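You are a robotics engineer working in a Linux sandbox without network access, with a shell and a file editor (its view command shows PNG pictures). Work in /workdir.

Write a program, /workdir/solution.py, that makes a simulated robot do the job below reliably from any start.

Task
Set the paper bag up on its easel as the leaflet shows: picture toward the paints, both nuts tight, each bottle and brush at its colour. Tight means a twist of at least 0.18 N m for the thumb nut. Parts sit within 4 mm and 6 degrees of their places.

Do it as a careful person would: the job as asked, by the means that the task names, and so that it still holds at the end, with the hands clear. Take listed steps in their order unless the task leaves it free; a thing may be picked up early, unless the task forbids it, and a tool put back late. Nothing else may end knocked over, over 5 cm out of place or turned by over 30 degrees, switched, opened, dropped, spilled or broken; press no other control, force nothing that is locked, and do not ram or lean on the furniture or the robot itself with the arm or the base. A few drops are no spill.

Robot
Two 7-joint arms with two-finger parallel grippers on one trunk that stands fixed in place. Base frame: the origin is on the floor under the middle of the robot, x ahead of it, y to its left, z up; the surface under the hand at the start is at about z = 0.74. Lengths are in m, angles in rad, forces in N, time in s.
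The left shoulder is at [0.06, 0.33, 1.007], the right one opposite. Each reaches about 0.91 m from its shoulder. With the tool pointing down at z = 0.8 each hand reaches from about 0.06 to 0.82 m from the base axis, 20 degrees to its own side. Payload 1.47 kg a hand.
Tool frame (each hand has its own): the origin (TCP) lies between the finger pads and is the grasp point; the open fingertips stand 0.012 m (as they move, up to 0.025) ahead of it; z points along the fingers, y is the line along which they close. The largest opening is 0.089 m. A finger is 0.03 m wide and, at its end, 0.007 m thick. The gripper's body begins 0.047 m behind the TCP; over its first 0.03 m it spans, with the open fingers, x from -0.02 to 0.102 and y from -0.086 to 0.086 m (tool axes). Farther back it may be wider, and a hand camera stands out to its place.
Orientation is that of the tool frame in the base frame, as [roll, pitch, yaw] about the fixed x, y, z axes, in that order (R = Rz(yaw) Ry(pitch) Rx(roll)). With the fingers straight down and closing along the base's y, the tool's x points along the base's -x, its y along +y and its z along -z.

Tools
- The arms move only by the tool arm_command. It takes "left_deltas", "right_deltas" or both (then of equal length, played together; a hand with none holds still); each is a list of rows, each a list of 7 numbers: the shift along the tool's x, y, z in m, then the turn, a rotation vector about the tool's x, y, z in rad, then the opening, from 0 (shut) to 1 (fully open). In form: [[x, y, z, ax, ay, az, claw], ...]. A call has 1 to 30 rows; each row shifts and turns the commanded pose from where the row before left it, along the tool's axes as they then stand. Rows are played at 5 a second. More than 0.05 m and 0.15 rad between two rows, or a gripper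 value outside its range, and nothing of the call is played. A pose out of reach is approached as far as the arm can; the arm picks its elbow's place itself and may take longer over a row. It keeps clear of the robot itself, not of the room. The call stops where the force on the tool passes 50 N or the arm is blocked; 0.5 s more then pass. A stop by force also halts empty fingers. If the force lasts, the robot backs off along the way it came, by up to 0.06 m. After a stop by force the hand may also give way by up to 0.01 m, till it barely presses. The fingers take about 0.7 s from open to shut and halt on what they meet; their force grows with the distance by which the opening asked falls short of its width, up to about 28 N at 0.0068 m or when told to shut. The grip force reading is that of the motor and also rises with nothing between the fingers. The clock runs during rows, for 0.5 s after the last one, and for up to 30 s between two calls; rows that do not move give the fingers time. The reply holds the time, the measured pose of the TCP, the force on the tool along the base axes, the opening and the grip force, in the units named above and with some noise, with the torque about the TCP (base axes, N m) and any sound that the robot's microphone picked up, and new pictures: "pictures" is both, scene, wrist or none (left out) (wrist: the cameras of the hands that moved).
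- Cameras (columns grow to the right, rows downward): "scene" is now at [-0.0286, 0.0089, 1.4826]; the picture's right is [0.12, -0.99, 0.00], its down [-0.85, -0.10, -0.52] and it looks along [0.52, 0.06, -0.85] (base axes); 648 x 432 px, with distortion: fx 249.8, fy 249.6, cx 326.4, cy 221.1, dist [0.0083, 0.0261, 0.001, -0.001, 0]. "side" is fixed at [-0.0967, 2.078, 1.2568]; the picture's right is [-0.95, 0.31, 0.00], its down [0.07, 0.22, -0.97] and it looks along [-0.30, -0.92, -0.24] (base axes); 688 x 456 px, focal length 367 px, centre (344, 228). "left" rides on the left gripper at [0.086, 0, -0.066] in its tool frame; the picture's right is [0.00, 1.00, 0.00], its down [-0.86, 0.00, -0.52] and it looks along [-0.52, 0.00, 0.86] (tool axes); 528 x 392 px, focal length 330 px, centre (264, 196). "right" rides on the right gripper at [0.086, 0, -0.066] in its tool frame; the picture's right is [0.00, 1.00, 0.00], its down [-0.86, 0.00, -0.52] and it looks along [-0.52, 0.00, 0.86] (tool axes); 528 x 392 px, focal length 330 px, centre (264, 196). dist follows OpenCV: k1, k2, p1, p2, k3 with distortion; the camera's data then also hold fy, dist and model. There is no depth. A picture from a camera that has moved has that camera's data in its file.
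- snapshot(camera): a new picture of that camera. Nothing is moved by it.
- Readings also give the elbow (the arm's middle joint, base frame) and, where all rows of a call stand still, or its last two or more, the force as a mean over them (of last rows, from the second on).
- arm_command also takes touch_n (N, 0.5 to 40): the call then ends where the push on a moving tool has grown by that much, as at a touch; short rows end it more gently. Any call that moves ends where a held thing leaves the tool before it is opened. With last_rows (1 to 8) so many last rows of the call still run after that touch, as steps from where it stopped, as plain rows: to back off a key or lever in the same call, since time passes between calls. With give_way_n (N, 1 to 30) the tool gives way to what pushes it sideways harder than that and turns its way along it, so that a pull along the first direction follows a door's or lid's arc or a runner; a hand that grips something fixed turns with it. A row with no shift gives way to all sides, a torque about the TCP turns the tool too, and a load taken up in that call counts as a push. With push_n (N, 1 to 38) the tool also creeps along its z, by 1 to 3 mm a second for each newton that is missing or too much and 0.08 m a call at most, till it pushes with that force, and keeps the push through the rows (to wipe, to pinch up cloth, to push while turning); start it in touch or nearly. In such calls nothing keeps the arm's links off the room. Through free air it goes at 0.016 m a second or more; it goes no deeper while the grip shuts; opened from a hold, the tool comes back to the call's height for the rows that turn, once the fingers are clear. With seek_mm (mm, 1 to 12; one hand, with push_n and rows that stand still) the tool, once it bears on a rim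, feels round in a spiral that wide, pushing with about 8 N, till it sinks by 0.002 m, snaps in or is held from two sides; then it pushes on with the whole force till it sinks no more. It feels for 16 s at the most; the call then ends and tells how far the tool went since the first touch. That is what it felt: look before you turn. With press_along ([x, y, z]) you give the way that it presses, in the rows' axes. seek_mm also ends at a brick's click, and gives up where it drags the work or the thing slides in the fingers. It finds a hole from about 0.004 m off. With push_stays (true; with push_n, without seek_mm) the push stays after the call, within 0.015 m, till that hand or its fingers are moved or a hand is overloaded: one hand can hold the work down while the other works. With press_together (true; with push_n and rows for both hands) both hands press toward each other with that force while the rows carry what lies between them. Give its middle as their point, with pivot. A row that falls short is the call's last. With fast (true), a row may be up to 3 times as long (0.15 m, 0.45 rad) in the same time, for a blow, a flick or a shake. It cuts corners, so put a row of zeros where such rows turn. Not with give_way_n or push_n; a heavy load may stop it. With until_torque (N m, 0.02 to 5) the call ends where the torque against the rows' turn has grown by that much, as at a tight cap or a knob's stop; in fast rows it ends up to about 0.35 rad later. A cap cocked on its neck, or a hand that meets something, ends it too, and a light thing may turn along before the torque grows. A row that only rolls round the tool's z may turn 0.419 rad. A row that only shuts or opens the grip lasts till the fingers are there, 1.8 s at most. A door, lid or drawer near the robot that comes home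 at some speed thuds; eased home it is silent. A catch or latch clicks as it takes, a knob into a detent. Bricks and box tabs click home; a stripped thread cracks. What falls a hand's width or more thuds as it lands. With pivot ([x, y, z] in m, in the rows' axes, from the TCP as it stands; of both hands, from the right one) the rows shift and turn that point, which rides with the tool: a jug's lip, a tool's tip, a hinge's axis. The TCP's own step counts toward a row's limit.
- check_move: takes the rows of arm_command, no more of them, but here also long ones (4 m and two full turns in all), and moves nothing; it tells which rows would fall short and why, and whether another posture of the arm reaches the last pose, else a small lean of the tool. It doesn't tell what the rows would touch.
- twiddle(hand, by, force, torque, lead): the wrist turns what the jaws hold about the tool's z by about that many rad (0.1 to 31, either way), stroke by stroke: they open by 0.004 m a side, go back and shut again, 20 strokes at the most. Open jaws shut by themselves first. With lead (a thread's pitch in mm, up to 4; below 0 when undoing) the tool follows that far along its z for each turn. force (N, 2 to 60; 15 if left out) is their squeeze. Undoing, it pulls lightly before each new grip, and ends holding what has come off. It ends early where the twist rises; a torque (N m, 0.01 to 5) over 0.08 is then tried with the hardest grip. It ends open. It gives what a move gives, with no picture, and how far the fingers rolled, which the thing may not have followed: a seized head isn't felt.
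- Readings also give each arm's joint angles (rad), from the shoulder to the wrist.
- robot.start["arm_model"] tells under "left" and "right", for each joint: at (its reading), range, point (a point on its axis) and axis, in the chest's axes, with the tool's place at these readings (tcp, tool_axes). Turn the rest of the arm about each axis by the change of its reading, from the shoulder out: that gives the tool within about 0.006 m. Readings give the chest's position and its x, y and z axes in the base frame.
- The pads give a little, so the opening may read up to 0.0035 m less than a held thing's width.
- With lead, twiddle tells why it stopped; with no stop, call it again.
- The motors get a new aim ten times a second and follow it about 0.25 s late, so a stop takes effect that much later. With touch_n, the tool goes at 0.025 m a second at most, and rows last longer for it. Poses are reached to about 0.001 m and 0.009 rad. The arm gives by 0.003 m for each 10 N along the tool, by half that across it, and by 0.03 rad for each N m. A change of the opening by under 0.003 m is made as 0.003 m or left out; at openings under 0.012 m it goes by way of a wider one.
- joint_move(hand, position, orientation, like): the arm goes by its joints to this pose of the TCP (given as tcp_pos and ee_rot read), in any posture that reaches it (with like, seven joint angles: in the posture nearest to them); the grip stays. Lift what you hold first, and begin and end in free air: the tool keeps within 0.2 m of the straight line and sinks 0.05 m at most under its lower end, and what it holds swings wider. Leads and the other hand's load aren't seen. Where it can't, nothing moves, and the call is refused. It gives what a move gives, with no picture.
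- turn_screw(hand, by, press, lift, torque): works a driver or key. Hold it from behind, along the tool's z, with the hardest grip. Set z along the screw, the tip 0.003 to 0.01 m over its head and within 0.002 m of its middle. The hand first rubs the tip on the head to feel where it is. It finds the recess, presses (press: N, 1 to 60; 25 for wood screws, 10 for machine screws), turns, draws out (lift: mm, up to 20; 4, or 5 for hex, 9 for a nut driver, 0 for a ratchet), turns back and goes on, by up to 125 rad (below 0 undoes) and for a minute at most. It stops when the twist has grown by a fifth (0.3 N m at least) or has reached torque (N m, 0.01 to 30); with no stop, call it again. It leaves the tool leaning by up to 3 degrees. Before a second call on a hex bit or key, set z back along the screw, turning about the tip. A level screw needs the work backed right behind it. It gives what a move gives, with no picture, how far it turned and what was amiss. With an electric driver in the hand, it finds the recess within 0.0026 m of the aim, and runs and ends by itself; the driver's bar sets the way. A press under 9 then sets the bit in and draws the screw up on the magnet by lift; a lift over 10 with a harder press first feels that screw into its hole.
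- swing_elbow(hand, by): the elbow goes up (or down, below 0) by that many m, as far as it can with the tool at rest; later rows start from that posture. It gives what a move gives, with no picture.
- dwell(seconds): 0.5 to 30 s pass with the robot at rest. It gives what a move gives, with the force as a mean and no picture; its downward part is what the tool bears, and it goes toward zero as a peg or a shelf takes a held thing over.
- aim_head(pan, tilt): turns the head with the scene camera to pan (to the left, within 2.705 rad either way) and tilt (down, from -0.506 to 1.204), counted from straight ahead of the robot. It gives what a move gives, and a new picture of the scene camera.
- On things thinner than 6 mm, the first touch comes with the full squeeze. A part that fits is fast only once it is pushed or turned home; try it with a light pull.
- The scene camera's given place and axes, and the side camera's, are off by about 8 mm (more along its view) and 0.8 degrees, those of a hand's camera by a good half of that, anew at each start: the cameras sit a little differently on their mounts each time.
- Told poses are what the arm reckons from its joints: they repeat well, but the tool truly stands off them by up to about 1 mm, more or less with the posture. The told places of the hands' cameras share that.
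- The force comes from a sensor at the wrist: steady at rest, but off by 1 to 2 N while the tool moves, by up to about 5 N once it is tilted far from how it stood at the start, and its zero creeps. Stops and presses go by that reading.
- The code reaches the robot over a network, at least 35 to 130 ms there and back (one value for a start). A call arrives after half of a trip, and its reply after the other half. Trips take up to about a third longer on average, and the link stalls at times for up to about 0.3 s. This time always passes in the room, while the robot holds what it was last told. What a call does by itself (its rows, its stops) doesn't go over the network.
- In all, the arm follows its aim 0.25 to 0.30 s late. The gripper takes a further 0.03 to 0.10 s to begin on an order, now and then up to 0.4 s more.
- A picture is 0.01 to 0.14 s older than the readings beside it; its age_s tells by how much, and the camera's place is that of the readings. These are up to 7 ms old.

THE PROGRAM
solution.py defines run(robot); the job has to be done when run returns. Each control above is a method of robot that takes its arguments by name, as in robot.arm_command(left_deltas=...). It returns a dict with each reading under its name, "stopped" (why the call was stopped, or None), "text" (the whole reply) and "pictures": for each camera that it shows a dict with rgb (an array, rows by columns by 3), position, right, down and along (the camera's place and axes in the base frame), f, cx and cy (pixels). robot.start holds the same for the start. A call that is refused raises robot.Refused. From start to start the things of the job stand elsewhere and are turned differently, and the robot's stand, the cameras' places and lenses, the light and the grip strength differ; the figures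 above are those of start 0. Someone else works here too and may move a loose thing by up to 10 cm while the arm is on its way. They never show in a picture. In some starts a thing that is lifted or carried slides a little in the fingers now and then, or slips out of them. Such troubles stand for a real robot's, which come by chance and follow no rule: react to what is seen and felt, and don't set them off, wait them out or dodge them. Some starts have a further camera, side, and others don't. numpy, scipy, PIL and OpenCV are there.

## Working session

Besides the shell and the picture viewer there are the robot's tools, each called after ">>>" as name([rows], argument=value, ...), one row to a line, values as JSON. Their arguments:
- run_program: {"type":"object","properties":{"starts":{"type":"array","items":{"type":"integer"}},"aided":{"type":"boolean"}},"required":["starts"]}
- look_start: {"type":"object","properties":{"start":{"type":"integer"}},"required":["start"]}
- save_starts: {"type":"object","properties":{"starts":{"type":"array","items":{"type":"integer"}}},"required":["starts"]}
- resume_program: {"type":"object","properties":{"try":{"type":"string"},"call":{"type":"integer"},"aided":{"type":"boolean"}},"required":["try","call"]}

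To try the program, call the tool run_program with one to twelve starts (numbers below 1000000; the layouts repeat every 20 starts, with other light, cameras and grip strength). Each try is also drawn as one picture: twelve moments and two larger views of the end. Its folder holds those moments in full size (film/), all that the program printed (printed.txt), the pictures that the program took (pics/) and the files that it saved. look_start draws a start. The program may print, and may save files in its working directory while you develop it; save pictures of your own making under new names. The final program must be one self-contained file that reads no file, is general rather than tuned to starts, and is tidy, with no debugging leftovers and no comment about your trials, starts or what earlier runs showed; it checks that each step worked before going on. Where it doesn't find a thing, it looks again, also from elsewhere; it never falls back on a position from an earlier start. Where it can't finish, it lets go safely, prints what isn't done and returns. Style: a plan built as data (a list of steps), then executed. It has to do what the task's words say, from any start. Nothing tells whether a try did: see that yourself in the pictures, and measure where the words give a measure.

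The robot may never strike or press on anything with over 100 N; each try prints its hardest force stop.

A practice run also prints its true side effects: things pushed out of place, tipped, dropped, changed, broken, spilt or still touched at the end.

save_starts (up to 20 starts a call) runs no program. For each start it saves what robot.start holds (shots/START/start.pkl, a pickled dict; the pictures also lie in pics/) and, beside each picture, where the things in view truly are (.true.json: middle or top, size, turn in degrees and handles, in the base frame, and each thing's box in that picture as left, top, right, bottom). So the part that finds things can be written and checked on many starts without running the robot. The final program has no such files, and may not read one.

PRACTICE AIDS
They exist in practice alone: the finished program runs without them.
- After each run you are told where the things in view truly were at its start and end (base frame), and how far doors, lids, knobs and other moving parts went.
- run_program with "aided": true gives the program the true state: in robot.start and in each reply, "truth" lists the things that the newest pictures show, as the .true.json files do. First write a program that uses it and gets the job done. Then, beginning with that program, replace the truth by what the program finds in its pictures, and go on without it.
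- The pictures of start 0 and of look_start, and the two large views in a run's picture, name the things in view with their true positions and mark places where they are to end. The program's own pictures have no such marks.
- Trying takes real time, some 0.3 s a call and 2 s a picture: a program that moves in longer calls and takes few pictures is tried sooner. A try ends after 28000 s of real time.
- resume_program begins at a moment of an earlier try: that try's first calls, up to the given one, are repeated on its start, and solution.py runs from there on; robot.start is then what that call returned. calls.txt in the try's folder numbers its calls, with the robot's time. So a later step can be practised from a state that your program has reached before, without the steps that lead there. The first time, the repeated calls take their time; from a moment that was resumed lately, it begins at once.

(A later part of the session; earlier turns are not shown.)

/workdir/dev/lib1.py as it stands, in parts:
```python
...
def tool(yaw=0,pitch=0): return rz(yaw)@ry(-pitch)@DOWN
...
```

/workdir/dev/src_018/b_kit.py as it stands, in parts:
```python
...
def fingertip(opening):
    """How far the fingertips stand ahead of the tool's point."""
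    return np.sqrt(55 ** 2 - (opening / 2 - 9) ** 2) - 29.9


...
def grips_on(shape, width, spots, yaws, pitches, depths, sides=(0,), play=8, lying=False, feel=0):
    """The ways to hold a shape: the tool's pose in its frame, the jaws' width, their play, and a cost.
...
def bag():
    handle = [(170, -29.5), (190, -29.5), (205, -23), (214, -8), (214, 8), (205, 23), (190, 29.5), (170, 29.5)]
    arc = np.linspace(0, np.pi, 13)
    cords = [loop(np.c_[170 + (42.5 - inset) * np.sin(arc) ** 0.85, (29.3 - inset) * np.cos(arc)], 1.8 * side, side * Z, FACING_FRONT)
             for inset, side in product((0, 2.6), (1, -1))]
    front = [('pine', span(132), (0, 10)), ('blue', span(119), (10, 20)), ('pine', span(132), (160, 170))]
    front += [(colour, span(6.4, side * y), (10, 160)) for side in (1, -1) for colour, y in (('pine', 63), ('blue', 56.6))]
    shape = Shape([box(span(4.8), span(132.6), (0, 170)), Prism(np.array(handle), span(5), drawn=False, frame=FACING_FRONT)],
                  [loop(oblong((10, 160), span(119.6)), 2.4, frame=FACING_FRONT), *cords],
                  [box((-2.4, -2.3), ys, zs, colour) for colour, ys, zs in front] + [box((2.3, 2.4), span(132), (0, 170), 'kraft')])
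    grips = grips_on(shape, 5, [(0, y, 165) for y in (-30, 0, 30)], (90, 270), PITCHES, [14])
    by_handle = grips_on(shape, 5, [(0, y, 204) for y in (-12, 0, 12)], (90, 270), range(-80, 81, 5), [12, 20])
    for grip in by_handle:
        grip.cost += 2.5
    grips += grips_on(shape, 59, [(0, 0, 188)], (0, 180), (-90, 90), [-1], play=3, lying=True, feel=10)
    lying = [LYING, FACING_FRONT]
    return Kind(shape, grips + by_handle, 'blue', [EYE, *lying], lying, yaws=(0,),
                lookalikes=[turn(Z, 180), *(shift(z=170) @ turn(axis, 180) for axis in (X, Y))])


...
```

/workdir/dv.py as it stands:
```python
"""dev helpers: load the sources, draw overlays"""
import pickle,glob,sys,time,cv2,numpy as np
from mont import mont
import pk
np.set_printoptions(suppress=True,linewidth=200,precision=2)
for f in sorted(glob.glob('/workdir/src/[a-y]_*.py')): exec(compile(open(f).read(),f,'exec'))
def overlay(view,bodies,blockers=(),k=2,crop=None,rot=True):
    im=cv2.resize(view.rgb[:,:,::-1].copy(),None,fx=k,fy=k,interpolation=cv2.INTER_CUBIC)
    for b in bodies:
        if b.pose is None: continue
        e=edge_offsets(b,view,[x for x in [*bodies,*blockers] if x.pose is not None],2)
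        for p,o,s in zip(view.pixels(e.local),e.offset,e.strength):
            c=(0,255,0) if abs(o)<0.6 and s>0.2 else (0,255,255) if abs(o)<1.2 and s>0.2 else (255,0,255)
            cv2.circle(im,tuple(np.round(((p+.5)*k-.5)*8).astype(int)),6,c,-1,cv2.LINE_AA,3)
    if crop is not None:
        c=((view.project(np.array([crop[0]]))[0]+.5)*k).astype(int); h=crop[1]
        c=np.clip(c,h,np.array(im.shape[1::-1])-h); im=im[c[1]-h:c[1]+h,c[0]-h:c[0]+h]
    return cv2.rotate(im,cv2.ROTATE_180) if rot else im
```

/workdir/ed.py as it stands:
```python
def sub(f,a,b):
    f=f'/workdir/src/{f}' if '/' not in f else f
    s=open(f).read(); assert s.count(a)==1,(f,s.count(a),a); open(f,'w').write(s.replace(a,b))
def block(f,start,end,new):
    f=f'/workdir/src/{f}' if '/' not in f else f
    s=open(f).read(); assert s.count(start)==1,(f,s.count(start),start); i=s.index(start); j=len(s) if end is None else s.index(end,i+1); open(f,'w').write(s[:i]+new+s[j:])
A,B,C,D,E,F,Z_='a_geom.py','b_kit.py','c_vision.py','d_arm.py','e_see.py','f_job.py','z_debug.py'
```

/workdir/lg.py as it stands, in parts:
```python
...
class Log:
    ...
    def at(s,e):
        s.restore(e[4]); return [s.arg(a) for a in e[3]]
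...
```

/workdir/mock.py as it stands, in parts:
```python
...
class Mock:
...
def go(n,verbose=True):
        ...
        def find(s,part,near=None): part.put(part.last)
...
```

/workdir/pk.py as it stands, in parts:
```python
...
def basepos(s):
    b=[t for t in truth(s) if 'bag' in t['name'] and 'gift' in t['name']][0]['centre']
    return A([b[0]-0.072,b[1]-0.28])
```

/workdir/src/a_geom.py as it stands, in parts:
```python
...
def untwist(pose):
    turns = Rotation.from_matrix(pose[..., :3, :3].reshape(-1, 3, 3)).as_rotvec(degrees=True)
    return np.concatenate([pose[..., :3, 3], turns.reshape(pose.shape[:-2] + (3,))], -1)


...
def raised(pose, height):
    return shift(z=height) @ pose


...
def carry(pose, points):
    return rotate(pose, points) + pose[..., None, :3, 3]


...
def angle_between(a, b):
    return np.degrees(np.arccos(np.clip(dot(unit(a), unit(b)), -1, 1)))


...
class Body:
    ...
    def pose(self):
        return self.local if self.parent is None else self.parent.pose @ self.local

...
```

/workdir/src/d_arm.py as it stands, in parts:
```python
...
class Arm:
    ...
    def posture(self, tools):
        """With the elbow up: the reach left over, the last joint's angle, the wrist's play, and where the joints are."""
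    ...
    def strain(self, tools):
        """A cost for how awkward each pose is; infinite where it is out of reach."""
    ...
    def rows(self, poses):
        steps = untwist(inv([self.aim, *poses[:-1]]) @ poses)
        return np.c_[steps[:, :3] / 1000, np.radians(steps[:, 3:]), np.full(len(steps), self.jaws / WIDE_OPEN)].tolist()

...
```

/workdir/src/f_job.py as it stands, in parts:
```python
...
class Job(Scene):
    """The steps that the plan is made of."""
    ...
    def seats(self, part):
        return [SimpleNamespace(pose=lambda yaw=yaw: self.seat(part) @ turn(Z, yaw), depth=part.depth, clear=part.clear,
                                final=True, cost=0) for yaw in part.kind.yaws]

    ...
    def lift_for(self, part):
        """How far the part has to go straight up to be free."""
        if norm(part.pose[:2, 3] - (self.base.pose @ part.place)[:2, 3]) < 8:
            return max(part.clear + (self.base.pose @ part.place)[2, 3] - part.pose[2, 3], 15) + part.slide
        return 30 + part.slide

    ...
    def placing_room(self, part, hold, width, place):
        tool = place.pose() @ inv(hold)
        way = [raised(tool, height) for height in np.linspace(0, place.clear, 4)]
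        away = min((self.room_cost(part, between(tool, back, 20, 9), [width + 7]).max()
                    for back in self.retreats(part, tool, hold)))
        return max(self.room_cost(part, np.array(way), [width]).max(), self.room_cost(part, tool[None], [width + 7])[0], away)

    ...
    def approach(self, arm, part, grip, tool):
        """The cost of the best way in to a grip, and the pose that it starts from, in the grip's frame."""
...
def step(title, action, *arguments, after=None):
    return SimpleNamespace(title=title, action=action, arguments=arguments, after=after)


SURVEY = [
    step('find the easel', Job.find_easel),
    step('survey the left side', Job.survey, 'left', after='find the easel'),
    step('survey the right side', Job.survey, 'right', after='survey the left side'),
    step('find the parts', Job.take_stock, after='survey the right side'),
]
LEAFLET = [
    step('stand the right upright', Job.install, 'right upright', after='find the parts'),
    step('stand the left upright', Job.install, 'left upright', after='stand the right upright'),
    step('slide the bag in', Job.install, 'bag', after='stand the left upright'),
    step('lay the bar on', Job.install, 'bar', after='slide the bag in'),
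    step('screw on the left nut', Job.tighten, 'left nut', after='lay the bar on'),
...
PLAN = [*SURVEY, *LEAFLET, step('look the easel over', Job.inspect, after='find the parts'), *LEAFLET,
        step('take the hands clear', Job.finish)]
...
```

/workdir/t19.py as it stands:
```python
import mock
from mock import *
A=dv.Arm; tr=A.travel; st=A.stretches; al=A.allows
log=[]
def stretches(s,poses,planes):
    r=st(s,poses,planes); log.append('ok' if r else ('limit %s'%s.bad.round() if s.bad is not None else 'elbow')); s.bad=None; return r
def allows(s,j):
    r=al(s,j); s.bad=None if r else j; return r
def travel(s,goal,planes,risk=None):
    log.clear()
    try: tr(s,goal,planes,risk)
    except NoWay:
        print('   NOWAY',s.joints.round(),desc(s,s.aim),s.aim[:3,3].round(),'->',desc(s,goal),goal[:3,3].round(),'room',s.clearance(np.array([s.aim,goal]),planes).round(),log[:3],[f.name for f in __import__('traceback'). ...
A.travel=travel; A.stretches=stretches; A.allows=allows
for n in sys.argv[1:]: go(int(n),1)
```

>>> run_program(starts=[200,201,202,203,204,205,206,207])

```text
start 200: the program ran to its end; ended at 988 s after 533 calls; force stops 0; side effects: none; picture: runs/019_start200/film.png
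truly, at the start (base frame, m): grooved upright middle [0.393, 0.371, 0.859], turned -90.0 degrees; grooved upright middle [0.393, 0.281, 0.859], turned -90.0 degrees; half painted gift bag middle [0.5, 0.326, 0.86], turned -90.0 degrees; slotted bar middle [0.303, 0.326, 0.754], turned -90.0 degrees; barn red craft bottle middle [0.373, -0.326, 0.799], turned -84.0 degrees; pine craft bottle middle [0.381, -0.129, 0.799], turned -117.0 degrees; black mop brush middle [0.498, -0.269, 0.828], turned -90.0 degrees; blue mop brush middle [0.498, -0.189, 0.828], turned -90.0 degrees; thumb nut middle [0.318, -0.212, 0.756], turned -132.0 degrees; thumb nut middle [0.229, -0.265, 0.753], turned 98.0 degrees; easel base middle [0.428, 0.046, 0.764], turned -90.0 degrees; easel work board middle [0.408, 0.046, 0.755], turned -90.0 degrees
truly, at the end (base frame, m): grooved upright middle [0.463, 0.119, 0.865], turned -91.0 degrees; grooved upright middle [0.463, -0.027, 0.865], turned -92.0 degrees; half painted gift bag middle [0.463, 0.047, 0.886], turned -90.0 degrees; slotted bar middle [0.464, 0.046, 0.955], turned -90.0 degrees; barn red craft bottle middle [0.393, 0.146, 0.809], turned 6.0 degrees; pine craft bottle middle [0.393, 0.086, 0.809], turned -87.0 degrees; black mop brush middle [0.392, -0.009, 0.834], turned -32.0 degrees; blue mop brush middle [0.393, -0.059, 0.834], turned -59.0 degrees; thumb nut middle [0.463, 0.119, 0.967], turned -80.0 degrees; thumb nut middle [0.463, -0.027, 0.967], turned -162.0 degrees
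The right nut does not show at its place.
The easel is set up.

start 201: the program ran to its end; ended at 1030 s after 536 calls; force stops 0; side effects: none; picture: runs/019_start201/film.png
truly, at the start (base frame, m): grooved upright middle [0.543, 0.221, 0.859], turned -90.0 degrees; grooved upright middle [0.543, 0.131, 0.859], turned -90.0 degrees; half painted gift bag middle [0.65, 0.176, 0.86], turned -90.0 degrees; slotted bar middle [0.429, 0.198, 0.754], turned -79.0 degrees; barn red craft bottle middle [0.566, -0.45, 0.799], turned -127.0 degrees; pine craft bottle middle [0.587, -0.285, 0.799], turned 143.0 degrees; black mop brush middle [0.648, -0.419, 0.828], turned -90.0 degrees; blue mop brush middle [0.648, -0.339, 0.828], turned -90.0 degrees; thumb nut middle [0.52, -0.282, 0.756], turned -106.0 degrees; thumb nut middle [0.455, -0.44, 0.756], turned 165.0 degrees; easel base middle [0.578, -0.104, 0.764], turned -90.0 degrees; easel work board middle [0.558, -0.104, 0.755], turned -90.0 degrees; painted t-shirt middle [0.727, 0.473, 0.772], its own corners (two of the hem, then the upper outer ends) [[0.723, 0.552, 0.741], [0.731, 0.48, 0.741], [0.629, 0.424, 0.741], [0.804, 0.528, 0.741]], the middle of its top edge [0.705, 0.39, 0.745], 20% lying open
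truly, at the end (base frame, m): grooved upright middle [0.613, -0.031, 0.865], turned -92.0 degrees; grooved upright middle [0.613, -0.177, 0.865], turned -91.0 degrees; half painted gift bag middle [0.613, -0.104, 0.886], turned -90.0 degrees; slotted bar middle [0.614, -0.104, 0.955], turned -90.0 degrees; barn red craft bottle middle [0.543, -0.004, 0.809], turned -158.0 degrees; pine craft bottle middle [0.543, -0.064, 0.809], turned -68.0 degrees; black mop brush middle [0.543, -0.159, 0.834], turned -61.0 degrees; blue mop brush middle [0.543, -0.209, 0.834], turned -59.0 degrees; thumb nut middle [0.613, -0.031, 0.967], turned -80.0 degrees; thumb nut middle [0.613, -0.177, 0.967], turned -157.0 degrees
Trying to lay the bar on: the bar slipped out of the fingers
The easel is set up.

start 202: the program ran to its end; ended at 1005 s after 540 calls; force stops 0; side effects: none; picture: runs/019_start202/film.png
truly, at the start (base frame, m): grooved upright middle [0.493, 0.221, 0.859], turned -90.0 degrees; grooved upright middle [0.493, 0.131, 0.859], turned -90.0 degrees; half painted gift bag middle [0.6, 0.176, 0.86], turned -90.0 degrees; slotted bar middle [0.403, 0.176, 0.754], turned -90.0 degrees; barn red craft bottle middle [0.528, -0.509, 0.799], turned -53.0 degrees; pine craft bottle middle [0.51, -0.353, 0.799], turned 125.0 degrees; black mop brush middle [0.598, -0.419, 0.828], turned -90.0 degrees; blue mop brush middle [0.598, -0.339, 0.828], turned -90.0 degrees; thumb nut middle [0.447, -0.351, 0.756], turned -46.0 degrees; thumb nut middle [0.421, -0.431, 0.756], turned -130.0 degrees; easel base middle [0.528, -0.104, 0.764], turned -90.0 degrees; easel work board middle [0.508, -0.104, 0.755], turned -90.0 degrees; bag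 easel leaflet middle [0.847, -0.285, 0.873], turned -90.0 degrees
truly, at the end (base frame, m): grooved upright middle [0.563, -0.031, 0.865], turned -90.0 degrees; grooved upright middle [0.563, -0.177, 0.865], turned -91.0 degrees; half painted gift bag middle [0.563, -0.103, 0.886], turned -90.0 degrees; slotted bar middle [0.564, -0.104, 0.955], turned -90.0 degrees; barn red craft bottle middle [0.493, -0.003, 0.809], turned 36.0 degrees; pine craft bottle middle [0.494, -0.064, 0.809], turned 156.0 degrees; black mop brush middle [0.493, -0.159, 0.834], turned -61.0 degrees; blue mop brush middle [0.493, -0.209, 0.834], turned -59.0 degrees; thumb nut middle [0.563, -0.031, 0.967], turned -34.0 degrees; thumb nut middle [0.563, -0.176, 0.967], turned -91.0 degrees
The easel is set up.

start 203: the program ran to its end; ended at 1043 s after 540 calls; force stops 0; side effects: none; picture: runs/019_start203/film.png
truly, at the start (base frame, m): grooved upright middle [0.493, 0.371, 0.859], turned -90.0 degrees; grooved upright middle [0.493, 0.281, 0.859], turned -90.0 degrees; half painted gift bag middle [0.6, 0.326, 0.86], turned -90.0 degrees; slotted bar middle [0.648, 0.346, 0.754], turned 91.0 degrees; barn red craft bottle middle [0.457, -0.239, 0.799], turned -141.0 degrees; pine craft bottle middle [0.462, -0.176, 0.799], turned -66.0 degrees; black mop brush middle [0.598, -0.269, 0.828], turned -90.0 degrees; blue mop brush middle [0.598, -0.189, 0.828], turned -90.0 degrees; thumb nut middle [0.336, -0.216, 0.752], turned -159.0 degrees; thumb nut middle [0.378, -0.322, 0.756], turned -4.0 degrees; easel base middle [0.528, 0.046, 0.764], turned -90.0 degrees; easel work board middle [0.508, 0.046, 0.755], turned -90.0 degrees;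 bag easel leaflet middle [0.819, -0.102, 0.873], turned -80.0 degrees
truly, at the end (base frame, m): grooved upright middle [0.563, 0.119, 0.865], turned -91.0 degrees; grooved upright middle [0.563, -0.027, 0.865], turned -92.0 degrees; half painted gift bag middle [0.563, 0.047, 0.886], turned -89.0 degrees; slotted bar middle [0.563, 0.047, 0.955], turned 91.0 degrees; barn red craft bottle middle [0.494, 0.146, 0.809], turned 158.0 degrees; pine craft bottle middle [0.493, 0.086, 0.809], turned -38.0 degrees; black mop brush middle [0.493, -0.009, 0.834], turned -31.0 degrees; blue mop brush middle [0.493, -0.059, 0.834], turned -58.0 degrees; thumb nut middle [0.563, 0.119, 0.967], turned -46.0 degrees; thumb nut middle [0.563, -0.027, 0.967], turned 23.0 degrees
The right upright does not show at its place.
The easel is set up.

start 204: the program ran to its end; ended at 976 s after 507 calls; force stops 0; side effects: none; picture: runs/019_start204/film.png
truly, at the start (base frame, m): grooved upright middle [0.493, 0.221, 0.859], turned -90.0 degrees; grooved upright middle [0.493, 0.131, 0.859], turned -90.0 degrees; half painted gift bag middle [0.6, 0.176, 0.86], turned -90.0 degrees; slotted bar middle [0.385, 0.255, 0.754], turned -84.0 degrees; barn red craft bottle middle [0.549, -0.367, 0.799], turned -108.0 degrees; pine craft bottle middle [0.55, -0.311, 0.799], turned -31.0 degrees; black mop brush middle [0.598, -0.419, 0.828], turned -90.0 degrees; blue mop brush middle [0.598, -0.339, 0.828], turned -90.0 degrees; thumb nut middle [0.435, -0.31, 0.756], turned -77.0 degrees; thumb nut middle [0.352, -0.414, 0.756], turned 99.0 degrees; easel work board middle [0.508, -0.104, 0.755], turned -90.0 degrees; easel base middle [0.528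, -0.104, 0.764], turned -90.0 degrees
truly, at the end (base frame, m): grooved upright middle [0.563, -0.03, 0.865], turned -92.0 degrees; grooved upright middle [0.563, -0.177, 0.865], turned -92.0 degrees; half painted gift bag middle [0.563, -0.103, 0.886], turned -89.0 degrees; slotted bar middle [0.563, -0.103, 0.955], turned -89.0 degrees; barn red craft bottle middle [0.493, -0.003, 0.809], turned -48.0 degrees; pine craft bottle middle [0.493, -0.064, 0.809], turned -1.0 degrees; black mop brush middle [0.493, -0.158, 0.834], turned -61.0 degrees; blue mop brush middle [0.493, -0.209, 0.834], turned -59.0 degrees; thumb nut middle [0.563, -0.03, 0.967], turned -54.0 degrees; thumb nut middle [0.563, -0.176, 0.967], turned 135.0 degrees
The easel is set up.

start 205: the program ran to its end; ended at 946 s after 505 calls; force stops 0; side effects: none; picture: runs/019_start205/film.png
truly, at the start (base frame, m): grooved upright middle [0.543, 0.371, 0.859], turned -90.0 degrees; grooved upright middle [0.543, 0.281, 0.859], turned -90.0 degrees; half painted gift bag middle [0.65, 0.326, 0.86], turned -90.0 degrees; slotted bar middle [0.438, 0.136, 0.754], turned 112.0 degrees; barn red craft bottle middle [0.567, -0.213, 0.799], turned -13.0 degrees; pine craft bottle middle [0.465, -0.103, 0.799], turned -120.0 degrees; black mop brush middle [0.648, -0.269, 0.828], turned -90.0 degrees; blue mop brush middle [0.648, -0.189, 0.828], turned -90.0 degrees; thumb nut middle [0.415, -0.158, 0.756], turned -117.0 degrees; thumb nut middle [0.443, -0.301, 0.756], turned -38.0 degrees; easel work board middle [0.558, 0.046, 0.755], turned -90.0 degrees; easel base middle [0.578, 0.046, 0.764], turned -90.0 degrees
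truly, at the end (base frame, m): grooved upright middle [0.613, 0.119, 0.865], turned -91.0 degrees; grooved upright middle [0.613, -0.027, 0.865], turned -92.0 degrees; half painted gift bag middle [0.613, 0.046, 0.886], turned -89.0 degrees; slotted bar middle [0.613, 0.047, 0.955], turned 91.0 degrees; barn red craft bottle middle [0.543, 0.146, 0.809], turned 16.0 degrees; pine craft bottle middle [0.543, 0.087, 0.809], turned -91.0 degrees; black mop brush middle [0.543, -0.009, 0.834], turned -61.0 degrees; blue mop brush middle [0.543, -0.059, 0.834], turned -59.0 degrees; thumb nut middle [0.613, 0.119, 0.967], turned -98.0 degrees; thumb nut middle [0.613, -0.027, 0.967], turned -16.0 degrees
The right nut does not show at its place.
The easel is set up.

start 206: the program ran to its end; ended at 967 s after 510 calls; force stops 0; side effects: none; picture: runs/019_start206/film.png
truly, at the start (base frame, m): grooved upright middle [0.543, 0.321, 0.859], turned -90.0 degrees; grooved upright middle [0.543, 0.231, 0.859], turned -90.0 degrees; half painted gift bag middle [0.65, 0.276, 0.86], turned -90.0 degrees; slotted bar middle [0.477, 0.372, 0.754], turned -95.0 degrees; barn red craft bottle middle [0.55, -0.348, 0.799], turned -134.0 degrees; pine craft bottle middle [0.495, -0.216, 0.799], turned -109.0 degrees; black mop brush middle [0.648, -0.319, 0.828], turned -90.0 degrees; blue mop brush middle [0.648, -0.239, 0.828], turned -90.0 degrees; thumb nut middle [0.398, -0.282, 0.756], turned 48.0 degrees; thumb nut middle [0.401, -0.367, 0.756], turned -138.0 degrees; easel base middle [0.578, -0.004, 0.764], turned -90.0 degrees; easel work board middle [0.558, -0.004, 0.755], turned -90.0 degrees
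truly, at the end (base frame, m): grooved upright middle [0.613, 0.07, 0.865], turned -91.0 degrees; grooved upright middle [0.613, -0.077, 0.865], turned -92.0 degrees; half painted gift bag middle [0.613, -0.003, 0.886], turned -89.0 degrees; slotted bar middle [0.614, -0.004, 0.955], turned -90.0 degrees; barn red craft bottle middle [0.542, 0.096, 0.809], turned -164.0 degrees; pine craft bottle middle [0.543, 0.036, 0.809], turned -77.0 degrees; black mop brush middle [0.543, -0.059, 0.834], turned -61.0 degrees; blue mop brush middle [0.543, -0.109, 0.834], turned -59.0 degrees; thumb nut middle [0.613, 0.07, 0.967], turned -46.0 degrees; thumb nut middle [0.613, -0.077, 0.967], turned -119.0 degrees
The easel is set up.

start 207: the program ran to its end; ended at 650 s after 373 calls; force stops 0; side effects: none; picture: runs/019_start207/film.png
truly, at the start (base frame, m): grooved upright middle [0.643, 0.271, 0.859], turned -90.0 degrees; grooved upright middle [0.643, 0.181, 0.859], turned -90.0 degrees; half painted gift bag middle [0.75, 0.226, 0.86], turned -90.0 degrees; slotted bar middle [0.586, 0.245, 0.754], turned 95.0 degrees; barn red craft bottle middle [0.69, -0.374, 0.799], turned 104.0 degrees; pine craft bottle middle [0.683, -0.244, 0.799], turned 110.0 degrees; black mop brush middle [0.748, -0.369, 0.828], turned -90.0 degrees; blue mop brush middle [0.748, -0.289, 0.828], turned -90.0 degrees; thumb nut middle [0.56, -0.248, 0.756], turned 152.0 degrees; thumb nut middle [0.573, -0.373, 0.756], turned 127.0 degrees; easel base middle [0.678, -0.054, 0.764], turned -90.0 degrees
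truly, at the end (base frame, m): grooved upright middle [0.713, 0.02, 0.865], turned -90.0 degrees; grooved upright middle [0.713, -0.127, 0.865], turned -90.0 degrees; half painted gift bag middle [0.753, 0.226, 0.86], turned -90.0 degrees; slotted bar middle [0.586, 0.245, 0.754], turned 95.0 degrees; barn red craft bottle middle [0.643, 0.046, 0.809], turned 164.0 degrees; pine craft bottle middle [0.643, -0.013, 0.809], turned 109.0 degrees; black mop brush middle [0.643, -0.109, 0.834], turned -29.0 degrees; blue mop brush middle [0.643, -0.159, 0.834], turned -89.0 degrees; thumb nut middle [0.56, -0.248, 0.756], turned 152.0 degrees; thumb nut middle [0.573, -0.373, 0.756], turned 127.0 degrees
Trying to slide the bag in: the bag cannot be gripped where it is
Trying to slide the bag in: the bag cannot be gripped where it is
Trying to slide the bag in: the bag cannot be gripped where it is
Trying to slide the bag in: the bag cannot be gripped where it is
Trying to slide the bag in: the bag cannot be gripped where it is
Trying to slide the bag in: the bag cannot be gripped where it is
Trying to slide the bag in: the bag cannot be gripped where it is
Trying to slide the bag in: the bag cannot be gripped where it is
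Trying to slide the bag in: the bag cannot be gripped where it is
Trying to slide the bag in: the bag cannot be gripped where it is
Not done: slide the bag in, lay the bar on, screw on the left nut, screw on the right nut.
```

```bash
cd /workdir; grep -nE "bag" runs/019_start207/dbg.txt | head -12 | cut -c1-200; cat t50.py; grep -h "end; cpu" runs/019*/dbg.txt
```

```text
6:[  81.6 #54]   search -> bag  [ 69.8 279.1   4.1  -0.1   0.9  -0.1]  cpu 0.9
56:[ 209.4 #118]  choose_grip -> True bag final True cpu 0.1
57:[ 209.4 #118]  pick bag left tilt 80 cam [ 0.  -0.2  1. ] slack 11 roll -111 bend 62 at [ -0. -24. 202.]
58:[ 219.9 #123]    gauge -> True bag [32] [ 69.8 279.6   4.1  -0.    0.9  -0.1]  share 0.78 cpu 0.8
59:[ 219.9 #123]   resight -> True bag [32] [ 71.5 279.7   4.1   0.   -0.   -0.1]  cpu 0.8
61:[ 229.7 #128]  lower_into bag left tilt 80 cam [-0.  -0.2  1. ] slack 14 roll -113 bend 63 final False at [ 70.79 280.08   4.02   0.01  -0.     0.07]
63:[ 240.1 #137]    gauge -> True bag [34, 35] [ 70.4 281.2  44.4   0.1   0.2  -0.2]  share 0.97 cpu 1.7
67:[ 244.6 #141]    gauge -> True bag [36, 37] [ 71.4 280.6  27.3   0.1   0.2  -0.2]  share 0.98 cpu 1.7
76:[ 261.4 #152]  find bag
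77:[ 280.1 #163]   search -> bag [38, 39] [ 71.  280.6   3.9  -0.9   3.9  -0.1]  cpu 1.3
78:[ 280.1 #163]  choose_grip -> False bag final True cpu 0.0
79:[ 280.1 #163]  choose_grip -> False bag final False cpu 0.0
"""why is no grip found: run part [photo]"""
from lg import *
def state(run,name,n=None):
    L=Log(run); es=[e for e in L.vis if e[2]=='search' and e[1]>60 and e[3][0][1]==name]
    e=[e for e in es if e[3][1][1][-1][1]==n][0] if n else [e for e in es if len(e[3][1][1])==4][-1]
    p,views=L.at(e); j=L.job; j.search(p,views)
    return L,j,p
if __name__=='__main__':
  for a in sys.argv[2:]:
    run,*n=a.split(':'); L,j,p=state(run,sys.argv[1],*map(int,n)); pickle.dump((j.base.pose,j.board.pose,{k:(q.pose if q.local is not None else None,q.seated) for k,q in j.parts.items()}),open(f'dev/case_{run}.pkl','wb'))
    print(run,j.base.pose[:2,3],untwist(inv(j.base.pose)@p.pose)); sp=j.spare_places(p); print(len(sp),'spares')
    for arm in j.arms:
        for g in p.kind.grips:
            t=p.pose@g.tool; at=arm.posture(t)
            if g.lying and t[2,2]<0:
                print(' ',arm.side,'strain',np.round([arm.strain(t),arm.strain(raised(t,j.lift_for(p)))],1),f'slack {at.slack:.0f} bend {at.bend:.0f} roll {at.roll:.0f}','room',j.room_cost(p,t[None],[g.width+2*g.play,g.width]),'place',[(f'slack {u.slack:.0f} bend {u.bend:.0f} roll {u.roll:.0f} hub {u.hub.round()}',round(j.placing_strain(arm,p,inv(g.tool)[None],pl)[0],1),round(j.placing_room(p,inv(g.tool),g.width,pl),1)) for pl in sp[1:2] for u in [arm.posture(pl.pose()@g.tool)]])
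    del L,j,p
[ 987.6 #533]  end; cpu 192 rss 303
[1030.3 #536]  end; cpu 205 rss 315
[1004.8 #540]  end; cpu 195 rss 314
[1043.2 #540]  end; cpu 208 rss 302
[ 975.7 #507]  end; cpu 194 rss 315
[ 945.9 #505]  end; cpu 191 rss 305
[ 966.8 #510]  end; cpu 193 rss 303
[ 649.7 #373]  end; cpu 211 rss 304
```

View /workdir/runs/019_start201/film.png

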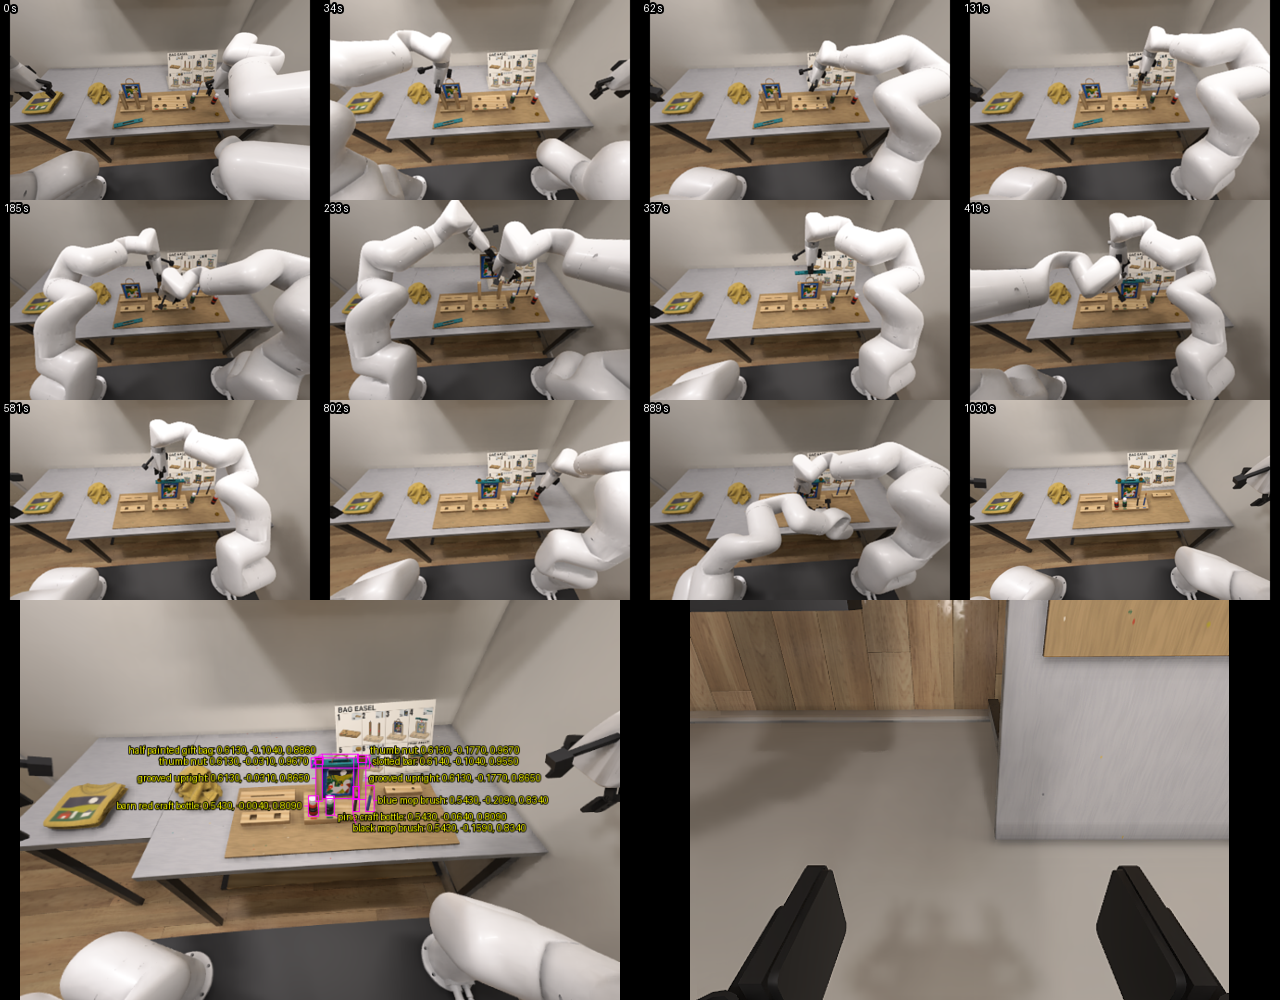

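```bash
cd /workdir && cat > /tmp/p5.py <<'EOF'
from ed import *
sub(B,'''    for grip in by_handle:
        grip.cost += 2.5
''','''    by_handle += grips_on(shape, 59, [(0, 0, 189), (0, 0, 193)], (0, 180), [*range(-130, -49, 10), *range(50, 131, 10)], [6, 9], play=5)
    for grip in by_handle:
        grip.cost += 2.5
''')
EOF
PYTHONPATH=. python /tmp/p5.py; cat > t53.py <<'EOF'
from dv import *
for g in bag().grips:
    if g.width>50: print(carry(g.tool,[0,0,fingertip(g.width)])[0].round(), g.tool[:3,2].round(2), g.tool[:3,0].round(1), round(g.cost,1), g.lying)
EOF
python t53.py | awk 'NR%4==1'; (timeout 570 python -W ignore t19.py 7 8 13 > /tmp/m1.txt 2>&1 &  timeout 570 python -W ignore t19.py 15 19 5 > /tmp/m2.txt 2>&1; wait); grep -hE -A2 "^===|bag: pick" /tmp/m1.txt /tmp/m2.txt | grep -E -A2 "===|bag" | grep -v "upright\|^--" | cut -c1-170
```

```text
[  1.   0. 188.] [-1.  0. -0.] [-0.  0.  1.] 5.3 True
[ -6.   0. 189.] [-1.  0. -0.] [-0.  0.  1.] 4.6 False
[ -6.   0. 187.] [-0.94  0.   -0.34] [-0.3  0.   0.9] 4.6 False
[  5.   0. 185.] [ 0.77  0.   -0.64] [-0.6  0.  -0.8] 5.2 False
[  6.   0. 188.] [ 0.98  0.   -0.17] [-0.2  0.  -1. ] 4.6 False
[  6.  -0. 189.] [ 1. -0. -0.] [ 0. -0.  1.] 4.6 False
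[  6.  -0. 187.] [ 0.94 -0.   -0.34] [ 0.3 -0.   0.9] 4.6 False
[ -5.   0. 185.] [-0.77  0.   -0.64] [ 0.6 -0.  -0.8] 5.2 False
[ -6.   0. 188.] [-0.98  0.   -0.17] [ 0.2 -0.  -1. ] 4.6 False
[ -6.   0. 195.] [-0.94  0.    0.34] [0.3 0.  0.9] 4.9 False
[ -6.   0. 193.] [-1.  0. -0.] [-0.  0.  1.] 5.0 False
[ -6.   0. 191.] [-0.94  0.   -0.34] [-0.3  0.   0.9] 5.0 False
[ -5.   0. 189.] [-0.77  0.   -0.64] [-0.6  0.   0.8] 6.0 False
[  5.   0. 190.] [ 0.87  0.   -0.5 ] [-0.5  0.  -0.9] 5.4 False
[  6.   0. 192.] [ 0.98  0.   -0.17] [-0.2  0.  -1. ] 5.0 False
[  6.   0. 194.] [0.98 0.   0.17] [ 0.2  0.  -1. ] 5.0 False
[  6.  -0. 195.] [ 0.94 -0.    0.34] [-0.3  0.   0.9] 4.9 False
[  6.  -0. 193.] [ 1. -0. -0.] [ 0. -0.  1.] 5.0 False
[  6.  -0. 191.] [ 0.94 -0.   -0.34] [ 0.3 -0.   0.9] 5.0 False
[  5.  -0. 189.] [ 0.77 -0.   -0.64] [ 0.6 -0.   0.8] 6.0 False
[ -5.   0. 190.] [-0.87  0.   -0.5 ] [ 0.5 -0.  -0.9] 5.4 False
[ -6.   0. 192.] [-0.98  0.   -0.17] [ 0.2 -0.  -1. ] 5.0 False
[ -6.   0. 194.] [-0.98  0.    0.17] [-0.2  0.  -1. ] 5.0 False
  bag: pick l tilt 75 cam [ 0.   0.3 -1. ] slack 12 roll 68 bend 63 at [ -0.  -7. 199.] w 5 back [-74.   0. -20.] 14s
      place l tilt 75 cam [ 0.   0.3 -1. ] slack 11 roll 93 bend 78 final HIDDEN 0.9
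      watch bag  r tilt 18 cam [-0.8  0.5 -0.3] slack 106 roll -122 bend 59 along [ 0.7 -0.3 -0.7]
  bag: pick l tilt 60 cam [ 0.   0.5 -0.9] slack 58 roll 64 bend 74 at [ -0.  -5. 194.] w 5 back [  0.   0. -63.] 3s
      place l tilt 60 cam [ 0.   0.5 -0.9] slack 27 roll 99 bend 77 final HIDDEN 0.4
      watch bag  r tilt 18 cam [-0.8  0.5 -0.3] slack 145 roll -119 bend 57 along [ 0.7 -0.3 -0.7]
  bag: pick l tilt 40 cam [ 0.   0.8 -0.6] slack 60 roll 69 bend 78 at [ -0.  -9. 154.] w 5 back [ -0.   0. -74.] 3s
      place l tilt 40 cam [ 0.   0.8 -0.6] slack 10 roll 108 bend 74 final HIDDEN 0.7
      watch bag  r tilt 18 cam [-0.5 -0.9  0. ] slack 74 roll 165 bend 79 along [ 0.5  0.3 -0.8]
  bag: pick l tilt 65 cam [ 0.   0.4 -0.9] slack 65 roll 63 bend 75 at [ -0.   1. 199.] w 5 back [  0.   0. -60.] 14s
      place l tilt 65 cam [ 0.   0.4 -0.9] slack 25 roll 98 bend 72 final HIDDEN 0.4
      watch bag  r tilt 18 cam [-0.8  0.5 -0.3] slack 163 roll -125 bend 55 along [ 0.7 -0.3 -0.7]
  bag: pick l tilt 40 cam [ 0.   0.8 -0.6] slack 60 roll 69 bend 78 at [ -0.  -9. 154.] w 5 back [ -0.   0. -74.] 3s
      place l tilt 40 cam [ 0.   0.8 -0.6] slack 10 roll 107 bend 74 final HIDDEN 0.7
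      watch bag  r tilt 18 cam [-0.8  0.5 -0.3] slack 136 roll -112 bend 63 along [ 0.7 -0.3 -0.7]
  bag: pick l tilt 20 cam [ 0.   0.9 -0.3] slack 105 roll 74 bend 68 at [ -0.  -5. 152.] w 5 back [ -0.   0. -76.] 3s
      place l tilt 20 cam [ 0.   0.9 -0.3] slack 17 roll 112 bend 66 final  0.3
      watch bag  r tilt 18 cam [-0.8  0.5 -0.3] slack 141 roll -104 bend 65 along [ 0.7 -0.3 -0.7]
```

```bash
cd /workdir && cat > t54.py <<'EOF'
"""mock: only uprights+bag with an extra statement"""
import mock,io,contextlib
from mock import *
exec(sys.argv[1])
PLAN[:]=SURVEY[:1]+[step('t',Job.take_stock,after='find the easel')]+[step(s.title,s.action,*s.arguments,after='t') for s in LEAFLET if 'upright' in s.title or 'bag' in s.title]+PLAN[-1:]
for n in sys.argv[2:]:
    out=io.StringIO()
    with contextlib.redirect_stdout(out): go(int(n))
    o=out.getvalue(); print('==',n,pk.basepos(int(n))); print('\n'.join(l[:150] for l in o[o.find('  bag: pick'):].split('\n')[:-1]),flush=True)
EOF
(timeout 570 python -W ignore t54.py "bag().grips[:]=[g for g in bag().grips if g.width>50]" 7 8 13 0 > /tmp/m1.txt 2>&1 &  timeout 570 python -W ignore t54.py "bag().grips[:]=[g for g in bag().grips if g.width>50]" 15 19 5 1 2 > /tmp/m2.txt 2>&1; wait); cat /tmp/m1.txt /tmp/m2.txt | grep -v "^start\|set up"
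```

```text
Traceback (most recent call last):
  File "/workdir/t54.py", line 8, in <module>
    with contextlib.redirect_stdout(out): go(int(n))
                                          ~~^^^^^^^^
  File "/workdir/mock.py", line 100, in go
    dv.Job=J; t0=time.time(); run(robot); dv.Job=Job
                              ~~~^^^^^^^
  File "/workdir/src/f_job.py", line 482, in run
    each.action(job, *each.arguments)
    ~~~~~~~~~~~^^^^^^^^^^^^^^^^^^^^^^
  File "/workdir/src/f_job.py", line 307, in install
    self.find(part)
    ~~~~~~~~~^^^^^^
  File "/workdir/mock.py", line 83, in find
    def find(s,part,near=None): part.put(part.last)
                                         ^^^^^^^^^
AttributeError: 'Part' object has no attribute 'last'
== 15 [ 0.63 -0.1 ]
  bag: pick r tilt 50 cam [ 0.6 -0.   0.8] slack 34 roll 77 bend 42 at [  7.  -0. 183.] w 59 back [  0.   0. -55.] 10s
      place r tilt 50 cam [ 0.6 -0.   0.8] slack 150 roll 44 bend 34 final HIDDEN 0.4
      watch bag  l tilt 36 cam [ 0.9  0.5 -0. ] slack 151 roll 31 bend 42 along [-0.2 -0.7 -0.7]
Traceback (most recent call last):
  File "/workdir/t54.py", line 8, in <module>
    with contextlib.redirect_stdout(out): go(int(n))
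                                          ~~^^^^^^^^
  File "/workdir/mock.py", line 100, in go
    dv.Job=J; t0=time.time(); run(robot); dv.Job=Job
                              ~~~^^^^^^^
  File "/workdir/src/f_job.py", line 482, in run
    each.action(job, *each.arguments)
    ~~~~~~~~~~~^^^^^^^^^^^^^^^^^^^^^^
  File "/workdir/src/f_job.py", line 307, in install
    self.find(part)
    ~~~~~~~~~^^^^^^
  File "/workdir/mock.py", line 83, in find
    def find(s,part,near=None): part.put(part.last)
                                         ^^^^^^^^^
AttributeError: 'Part' object has no attribute 'last'
```

```bash
cd /workdir && cat > t55.py <<'EOF'
from lg import *
L=Log(sys.argv[1]); e=[e for e in L.vis if e[2]=='resight' and e[3][0][1]=='bag'][0]; p,v=L.at(e); j=L.job; arm=j.left
print(untwist(inv(j.base.pose)@p.pose)); pl=j.seats(p)[0]; rows=[]
for g in p.kind.grips:
    t=p.pose@g.tool; s=pl.pose()@g.tool; T=np.array([t,raised(t,j.lift_for(p)),s,raised(s,pl.clear+p.slide)]); at=arm.posture(T)
    if at.slack.min()>3 and at.ease.min()>10 and not g.lying: rows.append((round(float(arm.strain(T[:2]).max()+arm.strain(T[2:]).max()+g.cost),1),g.width,carry(g.tool,[0,0,fingertip(g.width)])[0].round(),round(angle_between(t[:3,2],-Z)),t[:3,0].round(1),at.slack.round(),at.roll.round(),at.ease.round(),j.approach(arm,p,g,t)[0],j.placing_room(p,inv(g.tool),g.width,pl)))
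for r in sorted(rows,key=lambda r:r[0])[:22]: print(*r)
EOF
python -W ignore t55.py 019_start207; sed -n 56,76p runs/019_start207/dbg.txt | cut -c1-180
```

```text
[ 69.82 279.5    4.08  -0.05   0.89  -0.13]
14.5 5 [ -0. -20. 201.] 80 [ 0.  -0.2  1. ] [10. 10. 45. 13.] [-111. -108. -115.  -89.] [62. 61. 74. 77.] 2.860923370560526 inf
14.5 5 [ -0. -20. 201.] 80 [-0.   0.2 -1. ] [10. 10. 45. 13.] [69. 72. 65. 91.] [62. 61. 74. 77.] 2.9294222611400187 inf
14.7 5 [ -0. -32. 201.] 80 [ 0.  -0.2  1. ] [13. 12. 43. 11.] [-112. -108. -114.  -89.] [63. 62. 73. 76.] 2.5993963679116914 inf
14.8 5 [ -0. -24. 202.] 80 [ 0.  -0.2  1. ] [11. 10. 44. 12.] [-111. -108. -115.  -89.] [62. 61. 73. 76.] 2.7687173728091157 2.805114202809637
14.8 5 [ -0. -24. 202.] 80 [-0.   0.2 -1. ] [11. 10. 44. 12.] [69. 72. 65. 91.] [62. 61. 73. 76.] 2.82454307695846 inf
14.9 5 [ -0. -12. 202.] 80 [ 0.  -0.2  1. ] [ 9.  8. 47. 14.] [-111. -107. -115.  -90.] [61. 60. 74. 77.] inf 2.5882414891656356
14.9 5 [ -0. -12. 202.] 80 [-0.   0.2 -1. ] [ 9.  8. 47. 14.] [69. 73. 65. 90.] [61. 60. 74. 77.] inf inf
15.3 5 [ -0.  -8. 201.] 80 [ 0.  -0.2  1. ] [ 8.  7. 47. 15.] [-110. -107. -115.  -90.] [60. 59. 75. 78.] inf inf
15.3 5 [ -0.  -8. 201.] 80 [-0.   0.2 -1. ] [ 8.  7. 47. 15.] [70. 73. 65. 90.] [60. 59. 75. 78.] inf inf
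16.0 5 [ -0. -19. 199.] 75 [ 0.  -0.3  1. ] [11.  9. 44.  6.] [-110. -107. -111.  -84.] [63. 62. 71. 78.] inf 0.9435772408447696
16.0 5 [ -0. -19. 199.] 75 [-0.   0.3 -1. ] [11.  9. 44.  6.] [70. 73. 69. 96.] [63. 62. 71. 78.] inf inf
16.1 5 [ -0.  -7. 199.] 75 [ 0.  -0.3  1. ] [ 9.  7. 46.  8.] [-110. -106. -112.  -85.] [62. 61. 72. 79.] inf 0.8744507107402729
16.1 5 [ -0.  -7. 199.] 75 [-0.   0.3 -1. ] [ 9.  7. 46.  8.] [70. 74. 68. 95.] [62. 61. 72. 79.] inf 0.8744507107402729
16.2 5 [ -0. -12. 201.] 75 [ 0.  -0.3  1. ] [ 9.  8. 45.  7.] [-110. -106. -112.  -85.] [63. 61. 72. 78.] inf 0.6717323566391515
16.2 5 [ -0. -12. 201.] 75 [-0.   0.3 -1. ] [ 9.  8. 45.  7.] [70. 74. 68. 95.] [63. 61. 72. 78.] inf 1.7562724054358707
inf 5 [ -0.  17. 160.] 70 [ 0.  -0.3  0.9] [ 6.  5. 50. 16.] [-111. -107. -113.  -89.] [63. 61. 71. 79.] inf inf
inf 5 [ -0.  17. 160.] 70 [-0.   0.3 -0.9] [ 6.  5. 50. 16.] [69. 73. 67. 91.] [63. 61. 71. 79.] inf inf
inf 5 [ -0. -24. 201.] 75 [ 0.  -0.3  1. ] [12. 10. 43.  5.] [-110. -107. -111.  -83.] [64. 63. 71. 78.] inf 1.3946722990407585
inf 5 [ -0. -31. 199.] 75 [ 0.  -0.3  1. ] [13. 11. 41.  4.] [-111. -107. -111.  -83.] [65. 63. 70. 77.] 2.706310130653063 inf
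inf 5 [ -0. -24. 201.] 75 [-0.   0.3 -1. ] [12. 10. 43.  5.] [70. 73. 69. 97.] [64. 63. 71. 78.] inf inf
inf 5 [ -0. -31. 199.] 75 [-0.   0.3 -1. ] [13. 11. 41.  4.] [69. 73. 69. 97.] [65. 63. 70. 77.] 2.739071384851483 inf
inf 5 [ -0.   0. 202.] 80 [ 0.  -0.2  1. ] [ 6.  6. 49. 16.] [-110. -106. -116.  -90.] [59. 58. 75. 78.] inf 2.588718596934745
[ 209.4 #118]  choose_grip -> True bag final True cpu 0.1
[ 209.4 #118]  pick bag left tilt 80 cam [ 0.  -0.2  1. ] slack 11 roll -111 bend 62 at [ -0. -24. 202.]
[ 219.9 #123]    gauge -> True bag [32] [ 69.8 279.6   4.1  -0.    0.9  -0.1]  share 0.78 cpu 0.8
[ 219.9 #123]   resight -> True bag [32] [ 71.5 279.7   4.1   0.   -0.   -0.1]  cpu 0.8
[ 229.7 #128]  pick -> opening 4.8 cpu 0.9
[ 229.7 #128]  lower_into bag left tilt 80 cam [-0.  -0.2  1. ] slack 14 roll -113 bend 63 final False at [ 70.79 280.08   4.02   0.01  -0.     0.07]
[ 240.1 #135]   watch -> right tilt 18 cam [-0.8  0.5 -0.2] slack 30 roll -106 bend 53 cpu 0.1
[ 240.1 #137]    gauge -> True bag [34, 35] [ 70.4 281.2  44.4   0.1   0.2  -0.2]  share 0.97 cpu 1.7
[ 240.1 #137]   measure_held -> moved 1.47 cpu 1.7
[ 243.2 #138]   steer -> False to [ 35.94 280.03   7.01] at [ 35.01 279.5    6.15] F [-0.3  0.1 -0.1] cpu 0.0
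[ 244.6 #139]   steer -> False to [ 35.94 280.03  -2.99] at [ 36.21 280.3   -2.75] F [-0.2  0.  -0.1] cpu 0.0
[ 244.6 #141]    gauge -> True bag [36, 37] [ 71.4 280.6  27.3   0.1   0.2  -0.2]  share 0.98 cpu 1.7
[ 244.6 #141]   measure_held -> moved 0.42 cpu 1.7
[ 247.5 #142]   steer -> False to [ 35.91 280.08  -5.49] at [ 35.89 279.36  -5.6 ] F [-0.3  0.  -0.1] cpu 0.0
[ 249.5 #143]   sink -> True [ 35.78 280.27  -9.3 ] [-0.2 -0.1 -0.3]
[ 251.3 #145]   steer -> False to [ 34.91 280.08  -2.99] at [ 34.86 279.66  -2.5 ] F [-0.2  0.1 -0.4] cpu 0.0
[ 252.3 #146]   steer -> False to [ 34.91 280.08  -5.49] at [ 34.75 279.86  -5.1 ] F [-0.2  0.1 -0.2] cpu 0.0
[ 254.2 #147]   sink -> False [ 34.92 280.66 -11.7 ] [-0.2  0.  -0.3]
[ 255.4 #148]   sink -> False [ 34.68 280.27 -23.3 ] [-0.2  0.1 -0.5]
[ 257.1 #149]   sink -> True [ 35.09 280.06 -25.6 ] [-0.2  0.2  0.6]
[ 261.4 #152]  find bag
```

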